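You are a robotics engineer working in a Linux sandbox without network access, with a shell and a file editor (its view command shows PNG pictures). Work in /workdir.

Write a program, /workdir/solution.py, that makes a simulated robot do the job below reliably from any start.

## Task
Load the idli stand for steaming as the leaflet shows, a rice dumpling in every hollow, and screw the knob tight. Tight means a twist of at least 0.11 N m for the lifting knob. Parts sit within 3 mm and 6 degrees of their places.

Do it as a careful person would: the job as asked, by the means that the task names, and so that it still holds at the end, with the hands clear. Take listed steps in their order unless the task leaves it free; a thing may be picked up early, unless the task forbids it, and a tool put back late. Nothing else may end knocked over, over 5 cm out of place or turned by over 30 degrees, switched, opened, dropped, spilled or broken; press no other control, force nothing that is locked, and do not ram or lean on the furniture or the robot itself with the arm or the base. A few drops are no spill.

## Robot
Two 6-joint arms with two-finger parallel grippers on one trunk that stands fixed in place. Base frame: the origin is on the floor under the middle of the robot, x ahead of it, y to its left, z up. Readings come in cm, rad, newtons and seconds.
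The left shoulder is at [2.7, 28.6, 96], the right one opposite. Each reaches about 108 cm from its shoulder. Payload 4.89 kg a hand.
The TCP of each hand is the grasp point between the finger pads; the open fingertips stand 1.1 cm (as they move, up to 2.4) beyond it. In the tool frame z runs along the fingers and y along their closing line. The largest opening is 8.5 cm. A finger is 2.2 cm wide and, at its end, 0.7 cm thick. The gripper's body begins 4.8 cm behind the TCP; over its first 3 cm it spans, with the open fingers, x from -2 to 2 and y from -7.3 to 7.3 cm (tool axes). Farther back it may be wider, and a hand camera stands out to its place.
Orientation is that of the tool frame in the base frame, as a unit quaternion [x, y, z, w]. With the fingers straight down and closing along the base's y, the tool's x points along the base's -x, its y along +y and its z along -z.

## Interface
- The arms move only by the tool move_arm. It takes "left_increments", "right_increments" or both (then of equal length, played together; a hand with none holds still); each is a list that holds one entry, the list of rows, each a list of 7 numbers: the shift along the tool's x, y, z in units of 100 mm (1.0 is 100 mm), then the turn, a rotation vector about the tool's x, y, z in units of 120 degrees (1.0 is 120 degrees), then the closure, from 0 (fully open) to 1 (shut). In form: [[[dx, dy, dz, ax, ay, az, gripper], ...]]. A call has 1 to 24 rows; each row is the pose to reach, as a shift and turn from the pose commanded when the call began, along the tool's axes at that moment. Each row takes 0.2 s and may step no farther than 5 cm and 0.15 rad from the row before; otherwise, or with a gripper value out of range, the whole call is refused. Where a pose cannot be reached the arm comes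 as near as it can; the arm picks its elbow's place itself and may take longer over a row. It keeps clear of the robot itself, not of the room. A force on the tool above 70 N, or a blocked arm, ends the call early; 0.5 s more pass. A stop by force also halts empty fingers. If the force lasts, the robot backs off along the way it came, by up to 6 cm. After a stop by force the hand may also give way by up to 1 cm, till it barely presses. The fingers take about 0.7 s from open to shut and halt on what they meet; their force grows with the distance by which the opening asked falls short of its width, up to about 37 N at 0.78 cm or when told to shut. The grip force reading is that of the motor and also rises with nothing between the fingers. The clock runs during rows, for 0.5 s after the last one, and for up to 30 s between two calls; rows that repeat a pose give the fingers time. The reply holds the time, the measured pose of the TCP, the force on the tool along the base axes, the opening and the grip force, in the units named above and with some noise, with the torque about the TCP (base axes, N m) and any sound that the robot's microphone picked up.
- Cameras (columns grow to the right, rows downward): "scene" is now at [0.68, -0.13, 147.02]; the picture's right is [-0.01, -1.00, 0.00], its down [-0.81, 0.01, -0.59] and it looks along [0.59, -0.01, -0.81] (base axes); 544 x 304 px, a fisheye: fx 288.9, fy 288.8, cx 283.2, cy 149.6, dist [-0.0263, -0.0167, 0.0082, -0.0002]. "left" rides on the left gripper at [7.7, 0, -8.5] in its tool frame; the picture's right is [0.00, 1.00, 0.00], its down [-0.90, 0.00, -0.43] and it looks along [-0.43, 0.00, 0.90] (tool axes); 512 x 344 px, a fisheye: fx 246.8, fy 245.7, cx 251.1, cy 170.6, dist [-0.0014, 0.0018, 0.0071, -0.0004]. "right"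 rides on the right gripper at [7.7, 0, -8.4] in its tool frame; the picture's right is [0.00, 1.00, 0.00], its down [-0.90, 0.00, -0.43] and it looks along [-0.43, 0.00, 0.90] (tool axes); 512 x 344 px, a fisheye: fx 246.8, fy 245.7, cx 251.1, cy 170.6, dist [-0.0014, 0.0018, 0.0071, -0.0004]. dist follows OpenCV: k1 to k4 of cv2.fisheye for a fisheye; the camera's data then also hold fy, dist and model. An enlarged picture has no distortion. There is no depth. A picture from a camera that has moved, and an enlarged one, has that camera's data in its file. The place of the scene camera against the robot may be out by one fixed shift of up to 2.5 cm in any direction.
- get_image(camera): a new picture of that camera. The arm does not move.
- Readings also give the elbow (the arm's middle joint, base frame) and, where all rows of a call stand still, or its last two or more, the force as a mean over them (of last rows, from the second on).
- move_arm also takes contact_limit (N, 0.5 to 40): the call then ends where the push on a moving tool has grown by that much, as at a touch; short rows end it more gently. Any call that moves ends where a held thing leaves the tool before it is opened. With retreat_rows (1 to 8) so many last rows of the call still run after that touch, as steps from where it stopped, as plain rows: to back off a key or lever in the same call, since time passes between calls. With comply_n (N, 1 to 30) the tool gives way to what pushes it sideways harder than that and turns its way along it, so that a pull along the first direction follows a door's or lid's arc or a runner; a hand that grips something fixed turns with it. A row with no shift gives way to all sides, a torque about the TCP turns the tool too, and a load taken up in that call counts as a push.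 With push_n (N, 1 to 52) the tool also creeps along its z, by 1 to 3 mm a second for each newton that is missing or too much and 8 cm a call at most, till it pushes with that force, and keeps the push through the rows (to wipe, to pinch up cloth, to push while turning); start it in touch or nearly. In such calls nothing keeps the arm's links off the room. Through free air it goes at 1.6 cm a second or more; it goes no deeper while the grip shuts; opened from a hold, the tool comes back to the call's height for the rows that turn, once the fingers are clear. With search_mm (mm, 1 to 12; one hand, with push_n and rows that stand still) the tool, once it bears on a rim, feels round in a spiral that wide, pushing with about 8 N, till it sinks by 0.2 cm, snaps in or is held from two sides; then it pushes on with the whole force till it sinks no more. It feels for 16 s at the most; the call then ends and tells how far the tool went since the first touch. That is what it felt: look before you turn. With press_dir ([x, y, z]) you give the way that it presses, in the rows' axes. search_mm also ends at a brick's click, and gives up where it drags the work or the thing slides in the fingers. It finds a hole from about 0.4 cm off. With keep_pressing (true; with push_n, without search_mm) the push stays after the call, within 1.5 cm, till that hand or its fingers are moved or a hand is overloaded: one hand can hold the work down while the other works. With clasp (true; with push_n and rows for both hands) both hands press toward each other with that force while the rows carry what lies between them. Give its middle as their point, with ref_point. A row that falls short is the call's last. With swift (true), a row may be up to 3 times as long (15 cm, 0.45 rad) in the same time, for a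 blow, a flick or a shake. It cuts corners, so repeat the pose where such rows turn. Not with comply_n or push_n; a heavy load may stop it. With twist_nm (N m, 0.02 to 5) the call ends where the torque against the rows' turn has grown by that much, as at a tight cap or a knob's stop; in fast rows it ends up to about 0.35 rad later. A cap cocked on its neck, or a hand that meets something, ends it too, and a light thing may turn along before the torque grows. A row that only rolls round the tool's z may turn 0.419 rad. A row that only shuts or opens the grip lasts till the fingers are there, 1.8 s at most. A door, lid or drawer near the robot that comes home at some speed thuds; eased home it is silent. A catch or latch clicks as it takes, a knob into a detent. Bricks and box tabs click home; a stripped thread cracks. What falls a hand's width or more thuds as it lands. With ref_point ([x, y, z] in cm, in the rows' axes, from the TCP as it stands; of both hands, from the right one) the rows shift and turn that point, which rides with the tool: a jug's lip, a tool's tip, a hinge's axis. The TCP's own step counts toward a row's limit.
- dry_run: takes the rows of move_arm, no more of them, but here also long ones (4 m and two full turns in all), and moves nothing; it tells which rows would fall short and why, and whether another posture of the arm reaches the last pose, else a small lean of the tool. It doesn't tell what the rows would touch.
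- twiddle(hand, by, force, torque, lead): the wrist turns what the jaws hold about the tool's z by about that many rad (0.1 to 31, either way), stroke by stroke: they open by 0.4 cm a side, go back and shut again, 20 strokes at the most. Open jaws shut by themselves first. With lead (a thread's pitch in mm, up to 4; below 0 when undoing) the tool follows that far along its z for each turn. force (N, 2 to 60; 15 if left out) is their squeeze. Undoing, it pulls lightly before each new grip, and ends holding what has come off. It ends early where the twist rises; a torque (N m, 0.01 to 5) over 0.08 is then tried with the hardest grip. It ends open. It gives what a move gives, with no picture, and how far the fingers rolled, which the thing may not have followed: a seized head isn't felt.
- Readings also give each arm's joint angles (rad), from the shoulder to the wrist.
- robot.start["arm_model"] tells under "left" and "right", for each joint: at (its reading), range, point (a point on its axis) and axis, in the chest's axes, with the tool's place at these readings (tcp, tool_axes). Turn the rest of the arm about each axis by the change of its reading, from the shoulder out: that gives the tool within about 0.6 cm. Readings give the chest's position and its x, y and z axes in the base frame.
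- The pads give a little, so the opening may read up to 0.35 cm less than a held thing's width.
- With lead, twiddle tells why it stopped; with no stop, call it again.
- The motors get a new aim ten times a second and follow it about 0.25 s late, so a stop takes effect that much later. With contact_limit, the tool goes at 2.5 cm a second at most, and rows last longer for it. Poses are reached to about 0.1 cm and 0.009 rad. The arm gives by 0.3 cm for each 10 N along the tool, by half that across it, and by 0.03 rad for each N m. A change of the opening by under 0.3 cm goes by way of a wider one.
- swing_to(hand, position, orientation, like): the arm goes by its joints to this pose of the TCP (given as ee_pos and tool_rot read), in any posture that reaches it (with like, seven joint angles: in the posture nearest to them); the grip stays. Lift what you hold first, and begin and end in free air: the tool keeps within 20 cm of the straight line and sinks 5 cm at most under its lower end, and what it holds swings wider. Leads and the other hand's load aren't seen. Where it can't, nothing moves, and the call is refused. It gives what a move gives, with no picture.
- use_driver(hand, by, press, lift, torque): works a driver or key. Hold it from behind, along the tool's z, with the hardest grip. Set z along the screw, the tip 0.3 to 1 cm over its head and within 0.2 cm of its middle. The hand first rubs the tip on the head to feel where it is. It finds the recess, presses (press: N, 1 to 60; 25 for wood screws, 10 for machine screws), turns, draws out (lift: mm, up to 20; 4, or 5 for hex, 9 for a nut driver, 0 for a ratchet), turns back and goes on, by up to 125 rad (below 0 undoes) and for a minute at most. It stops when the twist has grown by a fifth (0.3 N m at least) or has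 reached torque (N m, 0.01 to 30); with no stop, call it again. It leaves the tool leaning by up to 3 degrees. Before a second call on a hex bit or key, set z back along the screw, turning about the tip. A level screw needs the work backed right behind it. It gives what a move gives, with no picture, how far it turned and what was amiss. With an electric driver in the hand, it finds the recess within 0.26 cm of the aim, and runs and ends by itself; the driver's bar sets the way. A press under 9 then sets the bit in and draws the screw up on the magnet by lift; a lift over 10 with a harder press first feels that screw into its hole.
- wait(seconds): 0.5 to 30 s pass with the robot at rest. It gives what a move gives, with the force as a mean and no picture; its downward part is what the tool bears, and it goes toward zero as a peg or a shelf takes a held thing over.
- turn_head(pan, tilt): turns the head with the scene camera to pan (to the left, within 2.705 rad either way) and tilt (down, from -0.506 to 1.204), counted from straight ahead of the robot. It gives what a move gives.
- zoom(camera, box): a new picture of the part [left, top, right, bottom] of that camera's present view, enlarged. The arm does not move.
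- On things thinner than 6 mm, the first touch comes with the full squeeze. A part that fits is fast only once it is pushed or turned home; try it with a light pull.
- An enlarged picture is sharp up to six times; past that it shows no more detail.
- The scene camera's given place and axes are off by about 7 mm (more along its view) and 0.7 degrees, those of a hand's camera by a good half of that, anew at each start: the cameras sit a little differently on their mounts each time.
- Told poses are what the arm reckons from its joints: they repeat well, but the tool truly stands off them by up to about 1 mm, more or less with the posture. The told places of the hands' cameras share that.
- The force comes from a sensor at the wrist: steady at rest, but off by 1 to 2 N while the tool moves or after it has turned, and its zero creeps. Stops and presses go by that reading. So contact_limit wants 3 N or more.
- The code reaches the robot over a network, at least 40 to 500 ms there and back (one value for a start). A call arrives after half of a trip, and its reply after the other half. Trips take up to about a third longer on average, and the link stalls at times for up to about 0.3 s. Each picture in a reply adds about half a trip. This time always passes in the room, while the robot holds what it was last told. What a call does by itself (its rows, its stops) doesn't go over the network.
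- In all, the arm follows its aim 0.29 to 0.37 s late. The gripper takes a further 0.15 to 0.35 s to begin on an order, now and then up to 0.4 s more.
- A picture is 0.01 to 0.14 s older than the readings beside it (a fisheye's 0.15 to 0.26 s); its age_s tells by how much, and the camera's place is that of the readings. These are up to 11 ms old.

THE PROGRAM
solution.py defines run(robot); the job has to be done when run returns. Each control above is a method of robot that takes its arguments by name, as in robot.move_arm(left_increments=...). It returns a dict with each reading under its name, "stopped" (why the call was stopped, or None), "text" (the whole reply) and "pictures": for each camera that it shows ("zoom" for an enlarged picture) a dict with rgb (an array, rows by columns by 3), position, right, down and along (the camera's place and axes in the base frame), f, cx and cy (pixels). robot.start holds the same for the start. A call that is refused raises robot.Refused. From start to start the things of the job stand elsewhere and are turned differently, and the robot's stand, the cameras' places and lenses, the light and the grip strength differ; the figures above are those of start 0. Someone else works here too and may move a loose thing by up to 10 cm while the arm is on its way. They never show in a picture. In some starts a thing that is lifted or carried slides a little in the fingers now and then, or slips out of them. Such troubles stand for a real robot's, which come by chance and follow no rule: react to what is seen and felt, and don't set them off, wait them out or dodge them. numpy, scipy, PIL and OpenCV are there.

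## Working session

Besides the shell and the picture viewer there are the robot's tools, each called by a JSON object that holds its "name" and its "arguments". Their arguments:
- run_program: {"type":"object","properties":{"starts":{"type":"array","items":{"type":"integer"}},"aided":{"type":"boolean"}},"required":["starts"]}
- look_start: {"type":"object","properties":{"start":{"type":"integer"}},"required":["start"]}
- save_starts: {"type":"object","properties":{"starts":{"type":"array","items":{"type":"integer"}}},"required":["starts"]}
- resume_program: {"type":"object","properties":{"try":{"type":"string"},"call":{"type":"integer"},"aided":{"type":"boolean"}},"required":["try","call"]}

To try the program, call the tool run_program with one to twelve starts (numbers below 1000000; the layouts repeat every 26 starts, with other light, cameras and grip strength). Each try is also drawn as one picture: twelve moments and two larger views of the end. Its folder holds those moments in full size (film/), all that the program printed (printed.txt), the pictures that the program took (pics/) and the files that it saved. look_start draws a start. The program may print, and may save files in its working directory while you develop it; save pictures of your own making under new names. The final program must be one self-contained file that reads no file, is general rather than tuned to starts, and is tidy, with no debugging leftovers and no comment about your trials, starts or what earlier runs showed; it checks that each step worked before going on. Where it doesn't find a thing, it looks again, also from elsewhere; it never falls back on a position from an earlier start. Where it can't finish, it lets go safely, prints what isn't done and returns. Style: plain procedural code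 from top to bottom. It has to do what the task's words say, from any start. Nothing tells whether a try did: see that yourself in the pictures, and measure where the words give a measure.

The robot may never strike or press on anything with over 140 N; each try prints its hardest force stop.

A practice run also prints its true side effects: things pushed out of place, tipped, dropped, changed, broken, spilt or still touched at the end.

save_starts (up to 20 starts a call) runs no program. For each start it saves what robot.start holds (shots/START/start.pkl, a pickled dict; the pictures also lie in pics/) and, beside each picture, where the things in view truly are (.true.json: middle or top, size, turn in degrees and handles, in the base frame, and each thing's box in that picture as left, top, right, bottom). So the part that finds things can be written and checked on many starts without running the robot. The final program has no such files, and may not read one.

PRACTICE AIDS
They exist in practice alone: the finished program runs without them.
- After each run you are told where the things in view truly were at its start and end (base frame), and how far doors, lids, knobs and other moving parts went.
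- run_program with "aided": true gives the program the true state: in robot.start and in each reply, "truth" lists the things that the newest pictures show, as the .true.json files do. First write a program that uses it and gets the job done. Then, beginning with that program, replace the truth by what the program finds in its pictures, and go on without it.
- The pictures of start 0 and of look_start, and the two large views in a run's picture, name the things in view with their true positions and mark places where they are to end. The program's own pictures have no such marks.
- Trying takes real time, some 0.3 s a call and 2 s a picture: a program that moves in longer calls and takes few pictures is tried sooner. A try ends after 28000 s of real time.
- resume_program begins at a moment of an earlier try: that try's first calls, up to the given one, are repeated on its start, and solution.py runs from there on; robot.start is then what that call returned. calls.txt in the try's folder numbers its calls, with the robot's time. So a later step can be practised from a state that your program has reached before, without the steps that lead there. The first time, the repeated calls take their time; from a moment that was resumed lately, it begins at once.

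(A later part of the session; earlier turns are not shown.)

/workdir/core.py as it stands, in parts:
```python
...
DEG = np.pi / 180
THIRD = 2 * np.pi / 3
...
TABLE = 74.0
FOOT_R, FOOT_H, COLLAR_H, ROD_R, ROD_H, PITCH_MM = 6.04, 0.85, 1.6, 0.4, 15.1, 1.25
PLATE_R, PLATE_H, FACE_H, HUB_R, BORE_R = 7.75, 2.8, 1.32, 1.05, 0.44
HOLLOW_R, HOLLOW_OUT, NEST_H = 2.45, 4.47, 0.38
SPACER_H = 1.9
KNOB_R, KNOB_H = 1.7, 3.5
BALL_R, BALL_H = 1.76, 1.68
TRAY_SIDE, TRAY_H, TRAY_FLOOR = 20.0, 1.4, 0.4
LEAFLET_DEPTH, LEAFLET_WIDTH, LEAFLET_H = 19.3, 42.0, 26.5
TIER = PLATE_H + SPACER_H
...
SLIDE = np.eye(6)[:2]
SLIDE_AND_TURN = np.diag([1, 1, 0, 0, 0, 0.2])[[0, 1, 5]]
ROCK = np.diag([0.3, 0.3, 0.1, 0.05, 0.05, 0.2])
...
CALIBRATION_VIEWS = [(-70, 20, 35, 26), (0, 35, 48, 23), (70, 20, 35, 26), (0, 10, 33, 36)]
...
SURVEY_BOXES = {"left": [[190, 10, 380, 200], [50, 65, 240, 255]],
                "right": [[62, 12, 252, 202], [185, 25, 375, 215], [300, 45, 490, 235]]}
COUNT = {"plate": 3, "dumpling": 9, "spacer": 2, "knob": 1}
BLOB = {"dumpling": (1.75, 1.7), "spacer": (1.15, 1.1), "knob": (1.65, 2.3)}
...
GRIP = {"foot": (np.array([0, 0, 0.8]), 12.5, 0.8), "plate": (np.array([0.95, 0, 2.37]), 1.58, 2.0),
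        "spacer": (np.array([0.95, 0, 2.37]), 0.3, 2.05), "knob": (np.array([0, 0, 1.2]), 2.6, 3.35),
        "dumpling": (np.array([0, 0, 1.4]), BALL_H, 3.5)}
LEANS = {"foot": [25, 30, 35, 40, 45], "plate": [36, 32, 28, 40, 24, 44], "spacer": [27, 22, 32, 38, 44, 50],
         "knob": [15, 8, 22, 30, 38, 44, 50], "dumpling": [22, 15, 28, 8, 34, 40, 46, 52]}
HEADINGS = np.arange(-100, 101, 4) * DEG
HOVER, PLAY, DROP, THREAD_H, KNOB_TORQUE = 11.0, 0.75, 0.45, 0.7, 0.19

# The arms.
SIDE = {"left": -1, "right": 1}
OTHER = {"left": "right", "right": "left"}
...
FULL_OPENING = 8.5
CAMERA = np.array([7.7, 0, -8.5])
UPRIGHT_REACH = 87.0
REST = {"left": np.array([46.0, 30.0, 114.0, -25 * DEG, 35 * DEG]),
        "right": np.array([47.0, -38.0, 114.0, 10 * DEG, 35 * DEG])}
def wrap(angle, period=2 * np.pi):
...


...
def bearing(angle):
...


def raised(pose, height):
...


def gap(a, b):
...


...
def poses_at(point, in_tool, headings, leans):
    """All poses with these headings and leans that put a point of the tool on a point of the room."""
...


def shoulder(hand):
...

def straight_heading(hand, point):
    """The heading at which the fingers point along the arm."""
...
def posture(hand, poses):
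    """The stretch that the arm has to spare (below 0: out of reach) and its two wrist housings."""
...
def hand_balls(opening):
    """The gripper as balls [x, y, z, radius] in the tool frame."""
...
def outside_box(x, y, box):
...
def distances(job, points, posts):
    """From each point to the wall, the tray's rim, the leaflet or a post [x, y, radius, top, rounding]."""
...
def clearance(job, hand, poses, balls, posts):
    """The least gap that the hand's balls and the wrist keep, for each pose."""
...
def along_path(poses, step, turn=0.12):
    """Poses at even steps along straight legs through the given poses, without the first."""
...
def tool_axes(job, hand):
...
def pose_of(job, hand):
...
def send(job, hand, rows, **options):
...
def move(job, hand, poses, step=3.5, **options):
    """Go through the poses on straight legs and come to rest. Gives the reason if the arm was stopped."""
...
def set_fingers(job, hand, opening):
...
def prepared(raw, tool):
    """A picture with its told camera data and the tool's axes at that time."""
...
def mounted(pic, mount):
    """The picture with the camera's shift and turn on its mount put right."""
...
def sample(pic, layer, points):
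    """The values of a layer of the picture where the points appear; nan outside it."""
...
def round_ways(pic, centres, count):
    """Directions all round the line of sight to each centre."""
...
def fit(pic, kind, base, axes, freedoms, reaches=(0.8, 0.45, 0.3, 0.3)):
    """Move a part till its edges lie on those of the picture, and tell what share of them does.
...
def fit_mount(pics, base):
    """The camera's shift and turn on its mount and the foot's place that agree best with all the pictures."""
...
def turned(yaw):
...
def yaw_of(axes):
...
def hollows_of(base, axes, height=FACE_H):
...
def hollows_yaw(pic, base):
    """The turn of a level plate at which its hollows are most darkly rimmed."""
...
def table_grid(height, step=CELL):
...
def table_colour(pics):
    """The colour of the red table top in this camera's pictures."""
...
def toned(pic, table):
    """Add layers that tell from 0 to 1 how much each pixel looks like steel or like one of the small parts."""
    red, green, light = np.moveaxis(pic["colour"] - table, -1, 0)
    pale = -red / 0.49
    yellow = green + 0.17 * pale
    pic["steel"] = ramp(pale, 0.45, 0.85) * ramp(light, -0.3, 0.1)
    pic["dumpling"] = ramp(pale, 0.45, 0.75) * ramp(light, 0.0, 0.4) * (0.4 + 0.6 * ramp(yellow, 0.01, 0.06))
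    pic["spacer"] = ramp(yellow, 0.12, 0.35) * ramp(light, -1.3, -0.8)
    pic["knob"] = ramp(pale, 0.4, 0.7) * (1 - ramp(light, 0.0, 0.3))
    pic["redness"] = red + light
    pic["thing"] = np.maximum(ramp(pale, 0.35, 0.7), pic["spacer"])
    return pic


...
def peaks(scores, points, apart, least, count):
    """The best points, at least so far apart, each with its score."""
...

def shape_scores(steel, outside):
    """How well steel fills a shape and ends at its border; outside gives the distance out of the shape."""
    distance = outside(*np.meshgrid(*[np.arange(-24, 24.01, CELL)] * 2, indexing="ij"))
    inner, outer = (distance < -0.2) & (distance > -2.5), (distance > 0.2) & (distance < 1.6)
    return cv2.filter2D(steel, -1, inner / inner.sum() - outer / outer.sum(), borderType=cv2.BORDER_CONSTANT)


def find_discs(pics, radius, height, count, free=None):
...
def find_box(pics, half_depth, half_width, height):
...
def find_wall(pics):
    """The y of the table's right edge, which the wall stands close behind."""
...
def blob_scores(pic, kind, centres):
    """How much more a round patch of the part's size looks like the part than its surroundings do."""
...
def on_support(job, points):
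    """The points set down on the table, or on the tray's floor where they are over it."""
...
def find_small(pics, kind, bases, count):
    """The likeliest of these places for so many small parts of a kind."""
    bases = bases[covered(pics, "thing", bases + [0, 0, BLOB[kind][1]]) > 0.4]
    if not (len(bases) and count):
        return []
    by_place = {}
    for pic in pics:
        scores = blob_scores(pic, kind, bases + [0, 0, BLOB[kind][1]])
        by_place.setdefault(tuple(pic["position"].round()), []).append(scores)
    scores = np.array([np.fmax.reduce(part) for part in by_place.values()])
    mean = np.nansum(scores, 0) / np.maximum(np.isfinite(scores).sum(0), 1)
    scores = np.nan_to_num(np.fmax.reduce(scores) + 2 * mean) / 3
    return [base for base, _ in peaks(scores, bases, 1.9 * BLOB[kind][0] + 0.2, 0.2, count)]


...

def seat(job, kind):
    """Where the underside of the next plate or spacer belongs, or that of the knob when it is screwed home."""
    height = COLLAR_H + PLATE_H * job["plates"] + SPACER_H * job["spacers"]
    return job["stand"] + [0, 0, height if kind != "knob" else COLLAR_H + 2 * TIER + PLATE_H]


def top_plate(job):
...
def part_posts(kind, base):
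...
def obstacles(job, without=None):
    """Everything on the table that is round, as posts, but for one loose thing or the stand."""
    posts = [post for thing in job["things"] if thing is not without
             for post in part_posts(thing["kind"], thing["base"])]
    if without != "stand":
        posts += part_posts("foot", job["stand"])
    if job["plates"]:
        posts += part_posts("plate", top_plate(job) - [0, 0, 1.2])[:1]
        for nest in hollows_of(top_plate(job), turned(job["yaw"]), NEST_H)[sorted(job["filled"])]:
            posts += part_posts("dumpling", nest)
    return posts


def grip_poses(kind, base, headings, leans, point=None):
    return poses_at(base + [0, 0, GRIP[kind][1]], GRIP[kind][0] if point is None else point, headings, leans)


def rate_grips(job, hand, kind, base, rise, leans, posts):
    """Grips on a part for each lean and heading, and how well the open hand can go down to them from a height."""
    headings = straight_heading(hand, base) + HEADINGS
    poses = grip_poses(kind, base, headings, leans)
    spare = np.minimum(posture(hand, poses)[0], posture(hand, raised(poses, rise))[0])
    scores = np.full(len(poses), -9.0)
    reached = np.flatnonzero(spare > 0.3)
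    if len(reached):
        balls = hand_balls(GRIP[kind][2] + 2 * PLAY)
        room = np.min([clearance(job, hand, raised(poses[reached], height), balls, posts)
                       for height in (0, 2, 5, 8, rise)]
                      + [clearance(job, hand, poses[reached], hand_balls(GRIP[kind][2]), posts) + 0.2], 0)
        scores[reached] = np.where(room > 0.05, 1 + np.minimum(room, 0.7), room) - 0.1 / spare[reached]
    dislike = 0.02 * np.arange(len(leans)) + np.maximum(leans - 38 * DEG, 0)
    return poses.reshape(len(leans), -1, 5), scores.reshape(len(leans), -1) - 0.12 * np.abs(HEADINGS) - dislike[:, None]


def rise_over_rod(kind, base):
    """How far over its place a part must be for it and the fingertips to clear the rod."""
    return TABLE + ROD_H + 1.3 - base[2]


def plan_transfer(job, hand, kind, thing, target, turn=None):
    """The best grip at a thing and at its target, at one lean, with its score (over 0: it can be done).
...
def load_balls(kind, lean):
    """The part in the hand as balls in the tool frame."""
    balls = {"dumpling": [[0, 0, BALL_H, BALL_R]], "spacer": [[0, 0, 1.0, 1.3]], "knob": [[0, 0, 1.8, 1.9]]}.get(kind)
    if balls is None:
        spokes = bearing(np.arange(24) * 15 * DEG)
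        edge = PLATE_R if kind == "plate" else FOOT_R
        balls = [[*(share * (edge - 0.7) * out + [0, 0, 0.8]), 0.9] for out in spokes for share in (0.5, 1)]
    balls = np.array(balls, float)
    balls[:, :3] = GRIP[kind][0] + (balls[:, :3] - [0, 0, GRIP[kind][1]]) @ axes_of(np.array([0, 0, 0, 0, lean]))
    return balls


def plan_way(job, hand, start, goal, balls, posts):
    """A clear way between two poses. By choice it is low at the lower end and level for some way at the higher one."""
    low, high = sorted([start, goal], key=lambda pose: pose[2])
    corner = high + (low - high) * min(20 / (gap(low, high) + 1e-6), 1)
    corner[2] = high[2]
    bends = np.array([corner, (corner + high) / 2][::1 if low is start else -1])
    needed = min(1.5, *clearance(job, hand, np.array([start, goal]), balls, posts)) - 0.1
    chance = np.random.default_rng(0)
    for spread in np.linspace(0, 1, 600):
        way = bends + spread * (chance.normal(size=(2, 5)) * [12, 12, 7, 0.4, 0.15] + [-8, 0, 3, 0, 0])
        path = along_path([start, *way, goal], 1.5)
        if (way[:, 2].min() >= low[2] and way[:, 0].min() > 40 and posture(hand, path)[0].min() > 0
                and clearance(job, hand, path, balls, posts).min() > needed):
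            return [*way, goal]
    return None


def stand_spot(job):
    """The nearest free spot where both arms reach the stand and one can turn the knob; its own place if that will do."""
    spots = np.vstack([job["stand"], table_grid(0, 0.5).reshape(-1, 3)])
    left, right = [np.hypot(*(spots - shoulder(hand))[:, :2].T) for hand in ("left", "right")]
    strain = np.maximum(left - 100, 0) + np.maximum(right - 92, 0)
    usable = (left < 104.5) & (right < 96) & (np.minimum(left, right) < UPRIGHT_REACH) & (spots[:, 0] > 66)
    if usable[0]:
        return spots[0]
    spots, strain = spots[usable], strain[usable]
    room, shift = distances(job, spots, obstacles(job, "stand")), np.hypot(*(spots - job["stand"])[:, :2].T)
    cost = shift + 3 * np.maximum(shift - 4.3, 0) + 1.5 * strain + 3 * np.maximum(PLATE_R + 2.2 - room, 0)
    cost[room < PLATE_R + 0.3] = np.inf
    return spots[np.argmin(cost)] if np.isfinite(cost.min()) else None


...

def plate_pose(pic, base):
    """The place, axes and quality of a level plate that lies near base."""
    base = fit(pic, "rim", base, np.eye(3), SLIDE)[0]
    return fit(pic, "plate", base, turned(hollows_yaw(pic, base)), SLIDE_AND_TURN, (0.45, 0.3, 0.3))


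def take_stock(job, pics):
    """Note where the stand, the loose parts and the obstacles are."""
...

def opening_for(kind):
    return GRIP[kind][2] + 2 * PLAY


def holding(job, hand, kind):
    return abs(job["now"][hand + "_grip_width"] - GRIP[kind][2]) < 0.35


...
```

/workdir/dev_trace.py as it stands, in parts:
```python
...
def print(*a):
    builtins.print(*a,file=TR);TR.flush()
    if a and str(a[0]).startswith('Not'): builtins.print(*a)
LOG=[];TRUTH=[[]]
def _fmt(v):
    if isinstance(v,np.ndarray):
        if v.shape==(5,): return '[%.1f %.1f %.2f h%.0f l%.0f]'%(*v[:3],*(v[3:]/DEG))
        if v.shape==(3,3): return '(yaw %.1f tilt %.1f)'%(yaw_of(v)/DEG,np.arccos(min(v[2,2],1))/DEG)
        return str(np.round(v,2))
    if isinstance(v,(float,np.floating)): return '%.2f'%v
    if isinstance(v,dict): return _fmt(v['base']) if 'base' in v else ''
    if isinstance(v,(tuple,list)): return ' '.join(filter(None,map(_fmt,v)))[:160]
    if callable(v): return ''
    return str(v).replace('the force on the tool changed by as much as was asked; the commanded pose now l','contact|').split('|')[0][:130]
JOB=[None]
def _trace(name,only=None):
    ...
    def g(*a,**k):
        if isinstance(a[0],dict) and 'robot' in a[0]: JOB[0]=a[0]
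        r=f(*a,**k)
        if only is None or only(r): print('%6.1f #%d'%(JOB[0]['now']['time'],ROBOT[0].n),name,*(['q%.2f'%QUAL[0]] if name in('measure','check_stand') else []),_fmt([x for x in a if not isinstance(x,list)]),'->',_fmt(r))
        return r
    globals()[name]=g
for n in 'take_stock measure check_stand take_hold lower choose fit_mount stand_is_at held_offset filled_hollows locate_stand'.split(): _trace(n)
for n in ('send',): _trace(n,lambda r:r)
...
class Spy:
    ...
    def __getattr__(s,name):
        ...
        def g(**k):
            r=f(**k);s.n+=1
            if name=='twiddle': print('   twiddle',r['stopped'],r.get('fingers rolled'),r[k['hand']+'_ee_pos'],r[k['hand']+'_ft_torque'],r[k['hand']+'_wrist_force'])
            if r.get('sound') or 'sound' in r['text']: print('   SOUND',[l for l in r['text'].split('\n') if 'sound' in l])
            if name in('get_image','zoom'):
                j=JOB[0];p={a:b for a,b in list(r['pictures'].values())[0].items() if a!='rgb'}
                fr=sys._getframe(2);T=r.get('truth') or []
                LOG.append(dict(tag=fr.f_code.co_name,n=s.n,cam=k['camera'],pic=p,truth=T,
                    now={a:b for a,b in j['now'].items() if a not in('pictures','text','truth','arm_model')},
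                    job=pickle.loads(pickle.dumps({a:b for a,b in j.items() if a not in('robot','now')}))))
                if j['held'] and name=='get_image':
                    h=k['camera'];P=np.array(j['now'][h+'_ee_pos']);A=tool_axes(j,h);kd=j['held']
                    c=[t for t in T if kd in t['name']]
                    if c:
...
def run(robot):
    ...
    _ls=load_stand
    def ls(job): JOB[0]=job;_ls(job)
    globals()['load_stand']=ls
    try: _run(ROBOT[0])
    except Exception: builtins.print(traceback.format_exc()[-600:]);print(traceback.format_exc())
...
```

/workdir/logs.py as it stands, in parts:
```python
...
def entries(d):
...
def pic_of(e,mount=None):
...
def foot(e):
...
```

```bash
cd /workdir && python3 - <<'E'
s=open('src/a_head.py').read()
s=s.replace('''COUNT = {''','''SURVEY_SPOTS = {"right": [(74, -22), (100, -20), (100, -50), (74, -50)],
                "left": [(74, 4), (100, 6), (100, 30), (74, 30)]}
FINGERS_ROW = 200
COUNT = {''')
s=s.replace('''HOVER, PLAY, DROP, THREAD_H, KNOB_TORQUE = 11.0, 0.75, 0.45, 0.7, 0.19
''','''HOVER, PLAY, DROP, THREAD_H = 11.0, 0.75, 0.45, 0.7

# Where the knob is dabbed down round the rod's tip (ahead, aside), and the twist in N m that counts as tight.
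DABS = sorted(((0.2 * column + 0.1 * (row % 2), 0.18 * row) for column in range(-4, 5) for row in range(-2, 3)),
              key=lambda dab: np.hypot(dab[0], 1.8 * dab[1]))[:30]
TIGHT = 0.165
PATIENCE = 8
''')
open('src/a_head.py','w').write(s)

s=open('src/c_see.py').read()
s+='''

def plate_pose(pic, base):
    """The place, axes and quality of a level plate that lies near base."""
    base = fit(pic, "rim", base, np.eye(3), SLIDE)[0]
    return fit(pic, "plate", base, turned(hollows_yaw(pic, base)), SLIDE_AND_TURN, (0.45, 0.3, 0.3))
'''
open('src/c_see.py','w').write(s)

s=open('src/d_find.py').read()
s=s.replace('''    pic["redness"] = red + light
''','''    pic["redness"], pic["yellow"] = red + light, yellow
''')
s=s.replace('''bases + [0, 0, BLOB[kind][1]]) > 0.4]''','''bases + [0, 0, BLOB[kind][1]]) > 0.2]''')
s=s.replace('''def shape_scores(''','''def around(point, reach, step):
    """A level grid of points within reach of a point."""
    steps = step * np.arange(-int(reach / step), int(reach / step) + 1)
    shifts = np.stack(np.meshgrid(steps, steps, [0]), -1).reshape(-1, 3)
    return point + shifts[np.linalg.norm(shifts, axis=1) <= reach]


def find_round(pic, kind, base, reach):
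    """The place, axes and quality of the plate or the stand's foot that fits best within reach of base."""
    radius, height = (PLATE_R, FACE_H) if kind == "plate" else (FOOT_R, FOOT_H)
    bases, out = around(base, reach, 0.3), bearing(np.linspace(0, 2 * np.pi, 40, endpoint=False))
    inner, outer = [np.sqrt(sample(pic, "rgb", bases[:, None] + [0, 0, height] + (radius + step) * out))
                    for step in (-0.3, 0.3)]
    scores = np.nan_to_num(np.minimum(np.linalg.norm(outer - inner, axis=2), 2)).mean(1)
    poses = [plate_pose(pic, at) if kind == "plate" else fit(pic, kind, at, np.eye(3), SLIDE)
             for at, _ in peaks(scores, bases, 1.2, -0.5, 4)]
    return max(poses, key=lambda pose: pose[2])


def hollow_scores(pic, base, axes):
    """For each hollow of a plate, how cream-coloured and round its content looks; a dumpling gives over 1."""
    scores = []
    for nest in hollows_of(base, axes, NEST_H):
        found, _, quality = fit(pic, "dumpling", nest, np.eye(3), SLIDE, (0.45, 0.3))
        centre = found + [0, 0, BALL_H]
        patch = centre + BALL_R * np.multiply.outer([0.4, 0.6, 0.8], round_ways(pic, centre, 24))
        scores.append(10 * np.percentile(np.nan_to_num(sample(pic, "yellow", patch)), 80) + quality)
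    return np.array(scores)


def shape_scores(''')
open('src/d_find.py','w').write(s)

s=open('src/e_plan.py').read()
a=s.index('def rate_grips');b=s.index('def rise_over_rod')
s=s[:a]+'''def grip_scores(job, hand, kind, poses, rise, posts):
    """How well the open hand can go down to each grip from a height and shut; over 0 if it can."""
    spare = np.minimum(posture(hand, poses)[0], posture(hand, raised(poses, rise))[0])
    scores = np.full(len(poses), -9.0)
    reached = np.flatnonzero(spare > 0.3)
    if len(reached):
        poses, balls = poses[reached], hand_balls(opening_for(kind))
        room = np.min([clearance(job, hand, raised(poses, height), balls, posts) for height in (0, 2, 5, 8, rise)]
                      + [clearance(job, hand, poses, hand_balls(GRIP[kind][2]), posts) + 0.2], 0)
        scores[reached] = np.where(room > 0.05, 1 + np.minimum(room, 0.7), room - 0.05) - 0.1 / spare[reached]
    return scores


def rate_grips(job, hand, kind, base, rise, leans, posts):
    """Grips on a part for each lean and heading, with their scores; those that strain the arm least are preferred."""
    poses = grip_poses(kind, base, straight_heading(hand, base) + HEADINGS, leans)
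    scores = grip_scores(job, hand, kind, poses, rise, posts).reshape(len(leans), -1)
    dislike = 0.02 * np.arange(len(leans)) + np.maximum(leans - 38 * DEG, 0)
    return poses.reshape(len(leans), -1, 5), scores - 0.12 * np.abs(HEADINGS) - dislike[:, None]


'''+s[b:]
s=s.replace('''def grip_poses(kind, base, headings, leans, point=None):
    return poses_at(base + [0, 0, GRIP[kind][1]], GRIP[kind][0] if point is None else point, headings, leans)
''','''def opening_for(kind):
    return GRIP[kind][2] + 2 * PLAY


def grip_poses(kind, base, headings, leans):
    return poses_at(base + [0, 0, GRIP[kind][1]], GRIP[kind][0], headings, leans)
''')
s=s.replace('''def seat(job, kind):
    """Where the underside of the next plate or spacer belongs, or that of the knob when it is screwed home."""
    height = COLLAR_H + PLATE_H * job["plates"] + SPACER_H * job["spacers"]
    return job["stand"] + [0, 0, height if kind != "knob" else COLLAR_H + 2 * TIER + PLATE_H]
''','''def next_part(job):
    """The leaflet's order: a plate, its three dumplings, then a spacer, or the knob on the third plate."""
    if job["plates"] == job["spacers"]:
        return "plate"
    if len(job["filled"]) < 3:
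        return "dumpling"
    if job["plates"] < 3:
        return "spacer"
    return None if job["knobs"] else "knob"


def used(job, kind):
    """How many parts of a kind are on the stand."""
    return 3 * max(job["plates"] - 1, 0) + len(job["filled"]) if kind == "dumpling" else job[kind + "s"]


def seat(job):
    """Where the underside of the next part on the rod comes to rest; the knob stays up on the thread's start."""
    height = COLLAR_H + PLATE_H * job["plates"] + SPACER_H * job["spacers"] + THREAD_H * (job["plates"] == 3)
    return job["stand"] + [0, 0, height]
''')
s=s.replace('''    if job["plates"]:
        posts += part_posts("plate", top_plate(job) - [0, 0, 1.2])[:1]
''','''    if job["knobs"]:
        posts += part_posts("knob", seat(job)) * (without != "knob")
    if job["plates"] and without != "stand":
        posts += part_posts("plate", top_plate(job) - [0, 0, 1.2])[:1]
''')
s=s.replace('''    if job["knobs"]:
        posts += part_posts("knob", seat(job)) * (without != "knob")
''','''    if job["knobs"] and without != "knob":
        posts += part_posts("knob", seat(job))
''')
s=s.replace('but for one loose thing or the stand.','but for one loose thing, the stand or the knob on it.')
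s=s.replace('''        edge = PLATE_R if kind == "plate" else FOOT_R
        balls = [[*(share * (edge - 0.7) * out''','''        balls = [[*(share * (PLATE_R - 0.7) * out''')
s=s.replace('''    usable = (left < 104.5) & (right < 96) & (np.minimum(left, right) < UPRIGHT_REACH) & (spots[:, 0] > 66)
    if usable[0]:
        return spots[0]
    spots, strain = spots[usable], strain[usable]
''','''    margin = np.min([104.5 - left, 96 - right, UPRIGHT_REACH - np.minimum(left, right), spots[:, 0] - 68], 0)
    if margin[0] > -0.6:
        return spots[0]
    spots, strain = spots[margin > 0], strain[margin > 0]
''')
s=s.replace('''    cost[room < PLATE_R + 0.3] = np.inf
    return spots[np.argmin(cost)] if np.isfinite(cost.min()) else None''','''    cost[room < PLATE_R + 0.3] = np.inf
    return spots[np.argmin(cost) if np.isfinite(cost.min()) else 0]''')
s=s.replace('''    spots, strain = spots[margin > 0], strain[margin > 0]
    room, shift = distances(job, spots, obstacles(job, "stand")), np.hypot(*(spots - job["stand"])[:, :2].T)
''','''    room, shift = distances(job, spots, obstacles(job, "stand")), np.hypot(*(spots - job["stand"])[:, :2].T)
''')
s=s.replace('''    cost[room < PLATE_R + 0.3] = np.inf
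    return spots[np.argmin(cost) if np.isfinite(cost.min()) else 0]''','''    return spots[np.argmin(np.where((margin > 0) & (room > PLATE_R + 0.3), cost, np.inf))]''')
open('src/e_plan.py','w').write(s)
E
cat > src/f_look.py <<'E'
# ---------------------------------------------------------------- looking about

def look(job, hand, box=None):
    robot = job["robot"]
    reply = robot.get_image(camera=hand) if box is None else robot.zoom(camera=hand, box=box)
    pic = mounted(prepared(reply["pictures"][hand if box is None else "zoom"], tool_axes(job, hand)), job["mount"][hand])
    return toned(pic, job["table"][hand]) if hand in job["table"] else pic


def holding(job):
    return job["held"] is not None and abs(job["now"][job["hand"] + "_grip_width"] - GRIP[job["held"]][2]) < 0.35


def go(job, hand, poses):
    """Move through free air."""
    stopped = move(job, hand, poses)
    if job["held"] and not holding(job):
        raise RuntimeError(f"the {job['held']} slipped out of the fingers")
    if stopped:
        raise RuntimeError(f"the {hand} hand was stopped on its way")


def travel(job, hand, goal):
    """Take the hand and its load to a pose on a clear way."""
    start, balls = pose_of(job, hand), hand_balls(job["now"][hand + "_grip_width"])
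    if gap(start, goal) < 0.3 and np.abs(start - goal)[2:].max() < 0.2:
        return
    if job["held"] and hand == job["hand"]:
        balls = np.vstack([balls, load_balls(job["held"], goal[4])])
    go(job, hand, plan_way(job, hand, start, goal, balls, obstacles(job)))


def take_over(job, hand):
    """Make room for this hand, and go by its own measure of the stand."""
    travel(job, OTHER[hand], REST[OTHER[hand]])
    job["stand"] = job["axis"].get(hand, job["stand"])


def view(job, hand, target, aside, lean, slant, height):
    """A picture of a target from that side, slant (in degrees) and height, or from as near to there as the arm gets."""
    balls, posts = hand_balls(FULL_OPENING), obstacles(job)
    for easing in np.linspace(0, 1, 21):
        heading = straight_heading(hand, target) + aside * DEG * (1 - easing)
        eye = target + [0, 0, height] - bearing(heading) * height * np.tan((slant + easing * (58 - slant)) * DEG)
        pose = poses_at(eye, CAMERA, heading, (lean + easing * (40 - lean)) * DEG)
        if posture(hand, pose)[0][0] > 1 and clearance(job, hand, pose, balls, posts)[0] > 2:
            travel(job, hand, pose[0])
            break
    return look(job, hand)


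def stand_is_at(job, base, share=1.0):
    shift = share * (base - job["stand"]) * [1, 1, 0]
    job["stand"] = job["stand"] + shift
    job["axis"] = {hand: axis + shift for hand, axis in job["axis"].items()}


def take_stock(job, pics):
    """Note where the tray and the loose parts are."""
    job["tray"], job["things"] = find_box(pics, TRAY_SIDE / 2, TRAY_SIDE / 2, 1.0) or job["tray"], []

    def free(points):
        x, y = points[..., 0], points[..., 1]
        clear = (y > job["wall"] + 1) & (x > 59) & (x < 120)
        if job["leaflet"] is not None:
            clear &= outside_box(x - 8, y, np.add(job["leaflet"], [0, 0, 0, 8, 0])) > 0.8
        for centre in [thing["base"] for thing in job["things"] if thing["kind"] == "plate"]:
            clear &= np.hypot(x - centre[0], y - centre[1]) > PLATE_R
        for place in job["empty"]:
            clear &= np.hypot(x - place[0], y - place[1]) > 1.5
        return clear & (np.hypot(x - job["stand"][0], y - job["stand"][1]) > FOOT_R + 0.5)

    for centre, _ in find_discs(pics, PLATE_R, FACE_H, COUNT["plate"] - job["plates"], free):
        base, axes, _ = max((plate_pose(pic, centre - [0, 0, FACE_H]) for pic in pics), key=lambda pose: pose[2])
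        job["things"].append({"kind": "plate", "base": base, "yaw": yaw_of(axes)})
    for kind in BLOB:
        grid = on_support(job, table_grid(0, 0.3))
        for base in find_small(pics, kind, grid[free(grid) & (grid[..., 1] < 38)], COUNT[kind] - used(job, kind)):
            job["things"].append({"kind": kind, "base": base})


def close_pictures(job):
    """Pictures of all parts of the table from above, with the fingers blanked out."""
    pics = []
    for hand, spots in SURVEY_SPOTS.items():
        take_over(job, hand)
        for spot in spots:
            pic = view(job, hand, np.array([*spot, TABLE]), 0, 18, 25, 33)
            pic["rgb"][FINGERS_ROW:] = pic["colour"][FINGERS_ROW:] = np.nan
            pics.append(toned(pic, job["table"][hand]))
    return pics


def first_look(job):
    """Find the wall, the leaflet and the bare stand in enlarged pictures from the hands' places of rest."""
    for hand in SIDE:
        go(job, hand, [raised(pose_of(job, hand), 5), REST[hand]])
    pics = []
    for hand in SIDE:
        own = [look(job, hand, box) for box in SURVEY_BOXES[hand]]
        job["table"][hand] = table_colour(own)
        pics += [toned(pic, job["table"][hand]) for pic in own]
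    job["wall"], job["leaflet"] = find_wall(pics), find_box(pics, LEAFLET_DEPTH / 2, LEAFLET_WIDTH / 2, 0)
    found = find_discs(pics, FOOT_R, FOOT_H, 1) or find_discs(close_pictures(job), FOOT_R, FOOT_H, 1)
    if not found:
        raise RuntimeError("the stand was not found")
    stand_is_at(job, found[0][0])


def calibrate(job, hand):
    """Find how the hand's camera sits on its mount, and the stand's axis, from views of the foot from several sides."""
    take_over(job, hand)
    pics = {}
    for side in CALIBRATION_VIEWS * 3:
        pics[side] = view(job, hand, job["stand"], *side)
        base, _, quality = find_round(pics[side], "foot", job["stand"], 11)
        if quality > 0.45 and gap(base, job["stand"]) > 2:
            stand_is_at(job, base)
            pics = {}
        if len(pics) == len(CALIBRATION_VIEWS):
            mount, base, quality = fit_mount(list(pics.values()), job["stand"])
            if quality > 0.55 and np.abs(mount[:3]).max() < 2:
                job["mount"][hand], job["axis"][hand], job["stand"] = mount, base, base
                return
    raise RuntimeError("the stand's foot could not be measured")


def measure(job, pic, thing):
    """Set a loose thing's place from a close picture. Tells whether it is there."""
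    kind = thing["kind"]
    if kind == "plate":
        base, axes, quality = find_round(pic, kind, thing["base"], 2)
    else:
        found = find_small([pic], kind, on_support(job, around(thing["base"], 2, 0.125)), 1)
        if not found:
            return False
        base, axes, quality = fit(pic, kind, found[0], np.eye(3), SLIDE, (0.3, 0.3) if kind == "spacer" else (0.6, 0.4, 0.3))
    if quality > 0.35:
        thing.update(base=base, yaw=yaw_of(axes))
    return quality > 0.35


def check_stand(job, pic):
    """Make sure that the stand is where it was, and follow small shifts. Gives its top plate's place and axes."""
    if job["plates"]:
        base, axes, quality = fit(pic, "plate", top_plate(job), turned(job["yaw"]), ROCK)
    else:
        base, axes, quality = fit(pic, "foot", job["stand"], np.eye(3), SLIDE)
    covered_up = job["held"] == "plate"
    if quality < (0.1 if covered_up else 0.25) or gap(base, job["stand"]) > 0.8:
        raise RuntimeError("the stand is not seen where it was")
    if not covered_up:
        stand_is_at(job, base, 1 - 0.15 / max(gap(base, job["stand"]), 0.15))
        job["yaw"] += wrap(yaw_of(axes) - job["yaw"])
    return base, axes


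def count_if_on_rod(job, pic, kind):
    """Look for the next plate, spacer or knob in its place on the rod, and count it if it is there."""
    if kind == "plate":
        base, axes, quality = find_round(pic, kind, seat(job), 0.9)
        there = quality > 0.4 and gap(base, job["stand"]) < 1.2
        if there:
            job.update(below=job["yaw"], yaw=yaw_of(axes), filled=set(), turns=0)
    else:
        there = np.nanmax(blob_scores(pic, kind, around(seat(job) + [0, 0, BLOB[kind][1]], 0.8, 0.2))) > 0.35
    job[kind + "s"] += bool(there)
    return there


def inspect_stand(job, hand):
    """Find the stand from above, even if it has been moved, and see what is on it."""
    take_over(job, hand)
    scores = []
    for aside in (0, 45, -45, 20, -20):
        pic = view(job, hand, top_plate(job) if job["plates"] else job["stand"], aside, 20, 32, 27)
        if next_part(job) in ("plate", "spacer", "knob") and not job["held"]:
            count_if_on_rod(job, pic, next_part(job))
        if job["plates"]:
            base, axes, quality = fit(pic, "plate", *find_round(pic, "plate", top_plate(job), 11)[:2], ROCK, (0.4, 0.3))
        else:
            base, axes, quality = find_round(pic, "foot", job["stand"], 11)
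        if quality < 0.33:
            continue
        turn, moved = wrap(yaw_of(axes) - job["yaw"], THIRD), gap(base, job["stand"]) > 1
        job["yaw"], job["below"] = job["yaw"] + turn, job["below"] + turn * moved
        stand_is_at(job, base, 1 if moved else 1 / (len(scores) + 1))
        scores = [] if moved else scores + [hollow_scores(pic, base, turned(job["yaw"]))]
        if len(scores) == 2:
            if job["plates"] > job["spacers"]:
                job["filled"] = {number for number, score in enumerate(np.mean(scores, 0))
                                 if score > (0.8 if number in job["filled"] else 1.1)}
            return
    raise RuntimeError("the stand was not found")
E
cat > src/g_work.py <<'E'
# ---------------------------------------------------------------- handling

def let_go(job, pose):
    """Open the fingers a little and draw the hand straight up to a pose."""
    set_fingers(job, job["hand"], opening_for(job["held"]) - 0.3)
    job["held"] = None
    go(job, job["hand"], [pose])


def take_hold(job, hand, kind, pose):
    """Go down gently to a grip from above it and shut the fingers."""
    job["hand"], start = hand, pose_of(job, hand)
    go(job, hand, [raised(pose, 4)])
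    job["held"] = kind
    if not move(job, hand, [pose], step=1, contact_limit=5) or pose_of(job, hand)[2] < pose[2] + 0.25:
        set_fingers(job, hand, GRIP[kind][2] - (0.6 if kind == "dumpling" else 1.5))
    if not holding(job):
        let_go(job, start)
        raise RuntimeError(f"the fingers did not get hold of the {kind}")


def lower(job, pose, limit=6):
    """Let the load down till it bears on something. Gives how far over the pose that was."""
    move(job, job["hand"], [raised(pose, -0.4)], step=1, contact_limit=limit)
    return pose_of(job, job["hand"])[2] - pose[2]


def choose(job, kind, target, yaw):
    """The two grips, the hand and the thing for the next part; things near the stand go first."""
    things = sorted((thing for thing in job["things"] if thing["kind"] == kind),
                    key=lambda thing: gap(thing["base"], job["stand"]))
    plans = []
    for thing in things:
        for hand in ("left", "right") if kind == "plate" else ("right", "left"):
            turn = None if yaw is None else yaw - thing["yaw"]
            plans.append((*plan_transfer(job, hand, kind, thing, target, turn), hand, thing))
            if plans[-1][0] > 1.45:
                break
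        if max(plan[0] for plan in plans) > 1:
            break
    best = max(plans, key=lambda plan: plan[0], default=[0])
    if best[0] <= 0:
        raise RuntimeError(f"no {kind} was found where a hand can take it")
    return best[1:]


def fetch(job, kind, target, yaw=None):
    """Pick up a part for a place on the stand. Gives the heading and lean to put it there with."""
    for _ in range(5):
        pick, put, hand, thing = choose(job, kind, target, yaw)
        take_over(job, hand)
        set_fingers(job, hand, opening_for(kind))
        travel(job, hand, raised(pick, HOVER))
        expected = thing["base"]
        if not measure(job, look(job, hand), thing):
            job["empty"].append(expected)
            raise RuntimeError(f"the {kind} is not where it was seen")
        pick = grip_poses(kind, thing["base"], pick[3], pick[4])
        score = grip_scores(job, hand, kind, pick, HOVER, obstacles(job, thing))[0]
        if gap(expected, thing["base"]) < (0.8 if score > 1.2 else 0.2):
            break
    take_hold(job, hand, kind, pick[0])
    job["things"], job["origin"] = [other for other in job["things"] if other is not thing], thing["base"]
    go(job, hand, [raised(pick[0], 5)])
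    if yaw is not None:
        put[3] += np.clip(wrap(yaw - thing["yaw"] - put[3] + pick[0, 3], THIRD), -3 * DEG, 3 * DEG)
    return put[3:]


def set_down(job):
    """Put the load back on the table, at the free spot nearest to where it came from."""
    hand, kind = job["hand"], job["held"]
    take_over(job, hand)
    radius, lean = PLATE_R if kind == "plate" else KNOB_R, pose_of(job, hand)[4:]
    spots = on_support(job, around(job["origin"], 30, 1.5))
    spots = spots[(distances(job, spots, obstacles(job)) > radius + 0.3) & (spots[:, 0] > 60 + radius) & (spots[:, 1] < 38)]
    for spot in sorted(spots, key=lambda spot: gap(spot, job["origin"])):
        poses, scores = rate_grips(job, hand, kind, spot, HOVER, lean, obstacles(job))
        if scores.max() > 0.8:
            pose = poses[0, np.argmax(scores)]
            travel(job, hand, raised(pose, 5))
            if lower(job, pose, 4) < 1.2:
                return let_go(job, raised(pose, HOVER))
            job["things"].append({"kind": "dumpling", "base": spot})
            break
    raise RuntimeError(f"the {kind} could not be set down")


def find_rod(job, kind, pose):
    """Lower a part on to the rod, feeling for it where it does not go on at once. Tells whether it reached its seat."""
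    hand, short = job["hand"], lower(job, pose)
    if kind == "knob":
        highest = short
        for ahead, aside in DABS[1:3] + DABS:
            if short < max(0.28, highest - 0.28) or not holding(job):
                return holding(job)
            spot = pose + [*(ahead * bearing(pose[3]) + aside * bearing(pose[3] + np.pi / 2)), 0, 0]
            go(job, hand, [raised(pose_of(job, hand), highest + 0.4 - short), raised(spot, highest + 0.4)])
            short = lower(job, spot)
            highest = max(highest, short)
        return False
    for width in (5, 9):
        if short < 0.6 or not holding(job):
            break
        down = tool_axes(job, hand).T @ [0, 0, -1]
        send(job, hand, [[0] * 6] * 3, push_n=6, search_mm=width, press_dir=down.tolist())
        short = lower(job, np.array([*pose_of(job, hand)[:2], *pose[2:]]))
    return short < 1.2 and holding(job)


def thread(job, kind):
    """Put a plate, a spacer or the knob on the rod."""
    grip = fetch(job, kind, seat(job), job["yaw"] if kind == "plate" and job["plates"] else None)
    hand, rise = job["hand"], rise_over_rod(kind, seat(job))
    travel(job, hand, raised(grip_poses(kind, seat(job), *grip)[0], rise))
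    check_stand(job, look(job, hand))
    pose = grip_poses(kind, seat(job), *grip)[0]
    go(job, hand, [raised(pose, rise - 0.6)])
    if not find_rod(job, kind, pose):
        raise RuntimeError(f"the {kind} did not go on the rod")
    let_go(job, np.array([*pose_of(job, hand)[:2], pose[2] + max(rise, 7), *grip]))
    job["grip"], pic = grip, look(job, hand)
    if not count_if_on_rod(job, pic, kind):
        raise RuntimeError(f"the {kind} is not seen on the rod")
    check_stand(job, pic)


def askew(job):
    """The turn that would bring the top plate's hollows over those below, if it is worth making."""
    turn = wrap(job["below"] - job["yaw"], THIRD)
    free = job["plates"] > max(job["spacers"], 1) and not job["knobs"] and job["turns"] < 4
    return turn if free and abs(turn) > (3.5 if job["filled"] else 1.5) * DEG else 0


def turn_plate(job):
    """Turn the top plate on the rod. The grip it was put on with is preferred, as that leaves its hub as it lies."""
    job["turns"] += 1
    turn, rise = np.clip(askew(job), -30 * DEG, 30 * DEG), max(rise_over_rod("plate", top_plate(job)), 7)
    (heading, lean), shifts, plans = job["grip"], np.arange(-90, 91, 3) * DEG, []
    for hand in SIDE:
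        ends = [grip_poses("plate", top_plate(job), heading + shifts + part, lean) for part in (0, turn / 2, turn)]
        scores = np.min([grip_scores(job, hand, "plate", poses, rise, obstacles(job)) for poses in ends], 0)
        scores = np.where(scores > 0, scores + 2 - np.abs(shifts) + (hand == job["hand"]), -1)
        plans.append((scores.max(), hand, heading + shifts[np.argmax(scores)]))
    score, hand, heading = max(plans)
    if score < 0:
        return
    take_over(job, hand)
    pick, put = grip_poses("plate", top_plate(job), [heading, heading + turn], lean)
    set_fingers(job, hand, opening_for("plate"))
    travel(job, hand, raised(pick, rise))
    take_hold(job, hand, "plate", pick)
    move(job, hand, along_path([pick, raised(put, 0.1)], 1, 0.04))
    let_go(job, raised(put, rise))
    job["grip"], job["yaw"] = put[3:], job["yaw"] + turn
    check_stand(job, look(job, hand))


def fill_hollow(job):
    """Lay a dumpling in the empty hollow that is farthest away."""
    nests = hollows_of(top_plate(job), turned(job["yaw"]), NEST_H + DROP)
    number = max({0, 1, 2} - job["filled"], key=lambda number: gap(nests[number], shoulder("right")))
    grip = fetch(job, "dumpling", nests[number])
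    hand, rise = job["hand"], rise_over_rod("dumpling", nests[number])
    travel(job, hand, raised(grip_poses("dumpling", nests[number], *grip)[0], rise))
    nest = hollows_of(*check_stand(job, look(job, hand)), NEST_H + DROP)[number]
    pose = grip_poses("dumpling", nest, *grip)[0]
    go(job, hand, [raised(pose, rise)])
    short = lower(job, raised(pose, 0.4), 4) + 0.4
    if 2 < short < 4 and holding(job):
        job["filled"].add(number)
    if short > 1 or not holding(job):
        raise RuntimeError("the dumpling did not get down to its hollow")
    let_go(job, raised(pose, max(rise, 9)))
    job["filled"].add(number)
    pic = look(job, hand)
    if hollow_scores(pic, *check_stand(job, pic))[number] < 1:
        raise RuntimeError("the dumpling is not seen in its hollow")


def shift_stand(job, spot):
    """Lift the stand by its rod and set it a little nearer, where both arms can work on it."""
    leans, posts, plans = np.array(LEANS["foot"]) * DEG, obstacles(job, "stand"), []
    above = [0, 0, np.clip(seat(job)[2] - TABLE - 10.4, 0, 3.4)]
    for hand in job["axis"]:
        picks, here = rate_grips(job, hand, "foot", job["stand"] + above, 7, leans, posts)
        there = rate_grips(job, hand, "foot", spot + above, 7, leans, posts)[1]
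        best = np.unravel_index(np.argmax(np.minimum(here, there)), here.shape)
        plans.append((np.minimum(here, there)[best], hand, tuple(picks[best][3:])))
    score, hand, grip = max(plans)
    if score <= 0:
        raise RuntimeError("the stand is out of reach")
    take_over(job, hand)
    set_fingers(job, hand, opening_for("foot"))
    travel(job, hand, raised(grip_poses("foot", job["stand"] + above, *grip)[0], 7))
    check_stand(job, look(job, hand))
    pick, put = [grip_poses("foot", base + above, *grip)[0] for base in (job["stand"], spot)]
    swept = job["stand"] + np.linspace(0, 1, 20)[:, None] * (spot - job["stand"])
    lift = 1.0 if distances(job, swept, posts).min() > (PLATE_R if job["plates"] else FOOT_R) + 0.3 else 4.5
    take_hold(job, hand, "foot", pick)
    move(job, hand, [raised(pick, lift), raised(put, lift)], step=0.6)
    if holding(job):
        lower(job, np.array([*pose_of(job, hand)[:2], *put[2:]]))
    stand_is_at(job, job["stand"] + (pose_of(job, hand) - pick)[:3])
    let_go(job, raised(pose_of(job, hand), 7))
    inspect_stand(job, hand)


def mean_twist(job, hand):
    readings = []
    for _ in range(7):
        send(job, hand, [[0] * 6])
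        readings.append(job["now"][hand + "_ft_torque"][2])
    return np.mean(readings)


def screw_knob(job):
    """Run the knob down its thread, then tighten it by slow strokes, pressing a little so that the stand stays put."""
    sunk = [0, 0, 0.1 - min(job["rolled"] * PITCH_MM / (20 * np.pi), THREAD_H)]
    posts = obstacles(job, "knob")
    plans = [(hand, *rate_grips(job, hand, "knob", seat(job) + sunk, 4.5, np.zeros(1), posts)) for hand in SIDE]
    hand, poses, scores = max(plans, key=lambda plan: plan[2].max())
    grip = poses[0, np.argmax(scores), 3:]
    take_over(job, hand)
    job["hand"] = hand
    set_fingers(job, hand, opening_for("knob"))
    travel(job, hand, raised(grip_poses("knob", seat(job) + sunk, *grip)[0], 4.5))
    check_stand(job, look(job, hand))
    if move(job, hand, grip_poses("knob", seat(job) + sunk, *grip), step=1, contact_limit=5):
        raise RuntimeError("the fingers did not get round the knob")
    for _ in range(6):
        job["now"] = job["robot"].twiddle(hand=hand, by=14, force=15, torque=0.07, lead=PITCH_MM)
        job["rolled"] += job["now"]["fingers rolled"]
        seated = "twist" in (job["now"]["stopped"] or "") and job["rolled"] > 25
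        if seated:
            break
    set_fingers(job, hand, opening_for("knob"))
    if not seated:
        raise RuntimeError("the knob did not run down its thread")
    pose = np.array([*pose_of(job, hand)[:3], grip[0] + 0.3, 0])
    go(job, hand, [pose])
    zero = mean_twist(job, hand)
    job["held"] = "knob"
    set_fingers(job, hand, GRIP["knob"][2] - 1.5)
    for turn in (0.4, 0.55, 0.7, 0.85):
        move(job, hand, along_path([pose_of(job, hand), pose - [0, 0, 0.25, turn, 0]], 1, 0.05), twist_nm=0.4)
        job["tight"] = holding(job) and mean_twist(job, hand) - zero > TIGHT
        if job["tight"]:
            break
    let_go(job, raised(pose_of(job, hand), 5))
    if not job["tight"]:
        raise RuntimeError("the knob did not come tight")


# ---------------------------------------------------------------- the job

def free_hand(job):
    """Open a hand that has lost its load, and draw it up clear of the rod."""
    hand = job["hand"]
    if job["held"] and not holding(job):
        set_fingers(job, hand, opening_for(job["held"]))
        job["held"] = None
    pose = pose_of(job, hand)
    if pose[2] < TABLE + ROD_H + 7:
        move(job, hand, [raised(pose, TABLE + ROD_H + 7 - pose[2])])


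def get_bearings(job):
    """Find the stand and everything loose, at the start and after any setback."""
    free_hand(job)
    if job["axis"]:
        hands = [hand for hand in ("right", "left") if hand in job["axis"] and not (job["held"] and hand == job["hand"])]
        inspect_stand(job, hands[0])
    else:
        first_look(job)
        calibrate(job, "right")
    if job["held"]:
        set_down(job)
    if next_part(job):
        take_stock(job, close_pictures(job))


def next_step(job):
    spot, kind = stand_spot(job), next_part(job)
    if kind and gap(spot, job["stand"]) > 0 and job["shifts"] < 4:
        job["shifts"] += 1
        shift_stand(job, spot)
    elif "left" not in job["axis"]:
        calibrate(job, "left")
    elif askew(job):
        turn_plate(job)
    elif kind == "dumpling":
        fill_hollow(job)
    elif kind:
        thread(job, kind)
    else:
        screw_knob(job)


def load_stand(job):
    """Work step by step; after a setback look at everything anew. Gives the last setback if too many come in a row."""
    setbacks, sure, most = 0, False, 0
    while not job["tight"]:
        try:
            if not sure:
                get_bearings(job)
            sure = True
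            next_step(job)
        except (RuntimeError, job["robot"].Refused) as trouble:
            setbacks, sure = setbacks + 1, False
            if setbacks == PATIENCE:
                return trouble
            print(f"Looking again, as {trouble}.")
        done = sum(used(job, kind) for kind in COUNT)
        if done > most:
            setbacks, most = 0, done
        if setbacks % 4 == 0:
            job["empty"] = []
    return None


def run(robot):
    job = {"robot": robot, "now": robot.start, "closure": {"left": 0, "right": 0}, "hand": "left", "held": None,
           "mount": {hand: np.zeros(6) for hand in SIDE}, "table": {}, "axis": {},
           "wall": -68.0, "leaflet": None, "tray": None, "things": [], "empty": [], "origin": None,
           "stand": np.array([200, 0, TABLE]), "shifts": 0, "plates": 0, "spacers": 0, "knobs": 0, "filled": set(),
           "yaw": 0.0, "below": 0.0, "turns": 0, "grip": np.array([0, 36 * DEG]), "rolled": 0.0, "tight": False}
    trouble = load_stand(job)
    if trouble:
        missing = ", ".join(f"{COUNT[kind] - used(job, kind)} {kind}" for kind in COUNT if used(job, kind) < COUNT[kind])
        print(f"Not done, as {trouble}. The knob is not tight. Parts not on the stand: {missing or 'none'}.")
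    try:
        if holding(job):
            above = pose_of(job, job["hand"])
            lower(job, raised(above, TABLE + 2 - above[2]), 4)
            let_go(job, above)
        free_hand(job)
        for hand in SIDE:
            travel(job, hand, REST[hand])
    except (RuntimeError, robot.Refused) as trouble:
        print(f"The hands are not back at rest, as {trouble}.")
E
rm src/f_work.py
python3 - <<'E'
s=open('/workdir/src/e_plan.py').read()
s=s.replace('''            return [*way, goal]
    return None''','''            return [*way, goal]
    raise RuntimeError(f"there is no clear way for the {hand} hand")''')
open('/workdir/src/e_plan.py','w').write(s)
s=open('/workdir/dev_trace.py').read()
s=s.replace("'take_stock measure check_stand take_hold lower choose fit_mount stand_is_at held_offset filled_hollows locate_stand'","'take_stock measure check_stand take_hold lower choose fit_mount count_if_on_rod hollow_scores find_round set_down turn_plate shift_stand mean_twist'")
s=s.replace("('measure','check_stand')","('measure','check_stand','count_if_on_rod')")
s=s.replace("str(a[0]).startswith('Not')","str(a[0]).startswith(('Not','Looking','The hands'))")
s=s.replace("if isinstance(v,dict): return","if isinstance(v,dict) and 'told' in v: return ''\n    if isinstance(v,dict): return")
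s=s.replace("_ls(job)\n","return _ls(job)\n").replace("def ls(job): JOB[0]=job;","def ls(job):\n        JOB[0]=job\n        ")
s=s.replace("fr=sys._getframe(2);","fr=sys._getframe(2);fr=fr.f_back if fr.f_code.co_name=='view' else fr;")
s=s.replace("if j['held'] and name=='get_image':","if j['held'] and name=='get_image' and k['camera']==j['hand']:")
open('/workdir/dev_trace.py','w').write(s)
E
python3 build.py dev_trace.py && python3 -m pyflakes core.py 2>&1 | head; tail -14 dev_trace.py
cat > t_rod.py <<'E'
from logs import *
import warnings;warnings.simplefilter('ignore')
R={}
for d in sorted(glob.glob('runs/01[67]_*')):
    for e in entries(d):
        j=e['job']
        if e['tag'] in('thread','fill_hollow') and foot(e):
            p=pic_of(e)
            if j['plates']==j['spacers'] : R.setdefault('spacer on',[]).append(np.nanmax(blob_scores(p,'spacer',around(seat(j)+[0,0,1.1-1.9],.8,.2))))
            if j['plates']==j['spacers'] : R.setdefault('plate off',[]).append(find_round(p,'plate',seat(j),.9)[2])
            elif not j['filled']: R.setdefault('plate on',[]).append(find_round(p,'plate',top_plate(j),.9)[2])
            elif j['plates']<3: R.setdefault('spacer off',[]).append(np.nanmax(blob_scores(p,'spacer',around(seat(j)+[0,0,1.1],.8,.2))))
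            else: R.setdefault('knob '+('off' if j['loose']['knob'] else 'on'),[]).append(np.nanmax(blob_scores(p,'knob',around(seat(j)+[0,0,2.3],.8,.2))))
            if j['filled']:
                b,a,q=find_round(p,'plate',top_plate(j)+[3,4,0],11);R.setdefault('far err',[]).append(gap(b,j['stand']));R.setdefault('far q',[]).append(q)
for k,v in R.items(): print(k,len(v),np.round(np.nanpercentile(v,[0,5,50,95,100]),2))
E
time python3 t_rod.py
```

```text
python3.13: No module named pyflakes
            return r
        return g
_run=run
def run(robot):
    ROBOT[0]=Spy(robot)
    _ls=load_stand
    def ls(job):
        JOB[0]=job
        return _ls(job)
    globals()['load_stand']=ls
    try: _run(ROBOT[0])
    except Exception: builtins.print(traceback.format_exc()[-600:]);print(traceback.format_exc())
    finally:
        pickle.dump(LOG,open('log.pkl','wb'))
plate on 36 [0.42 0.47 0.54 0.72 0.73]
spacer off 72 [0.   0.   0.   0.03 0.04]
far err 142 [1.000e-02 3.000e-02 1.000e-01 3.000e-01 1.069e+01]
far q 142 [0.2  0.4  0.49 0.58 0.63]
spacer on 24 [0.34 0.38 0.63 0.7  0.7 ]
plate off 24 [0.11 0.12 0.15 0.23 0.25]
knob off 36 [0.06 0.08 0.16 0.42 0.44]
knob on 10 [0.74 0.76 0.85 0.89 0.89]
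real	0m15.164s
user	0m14.261s
sys	0m1.294s
```

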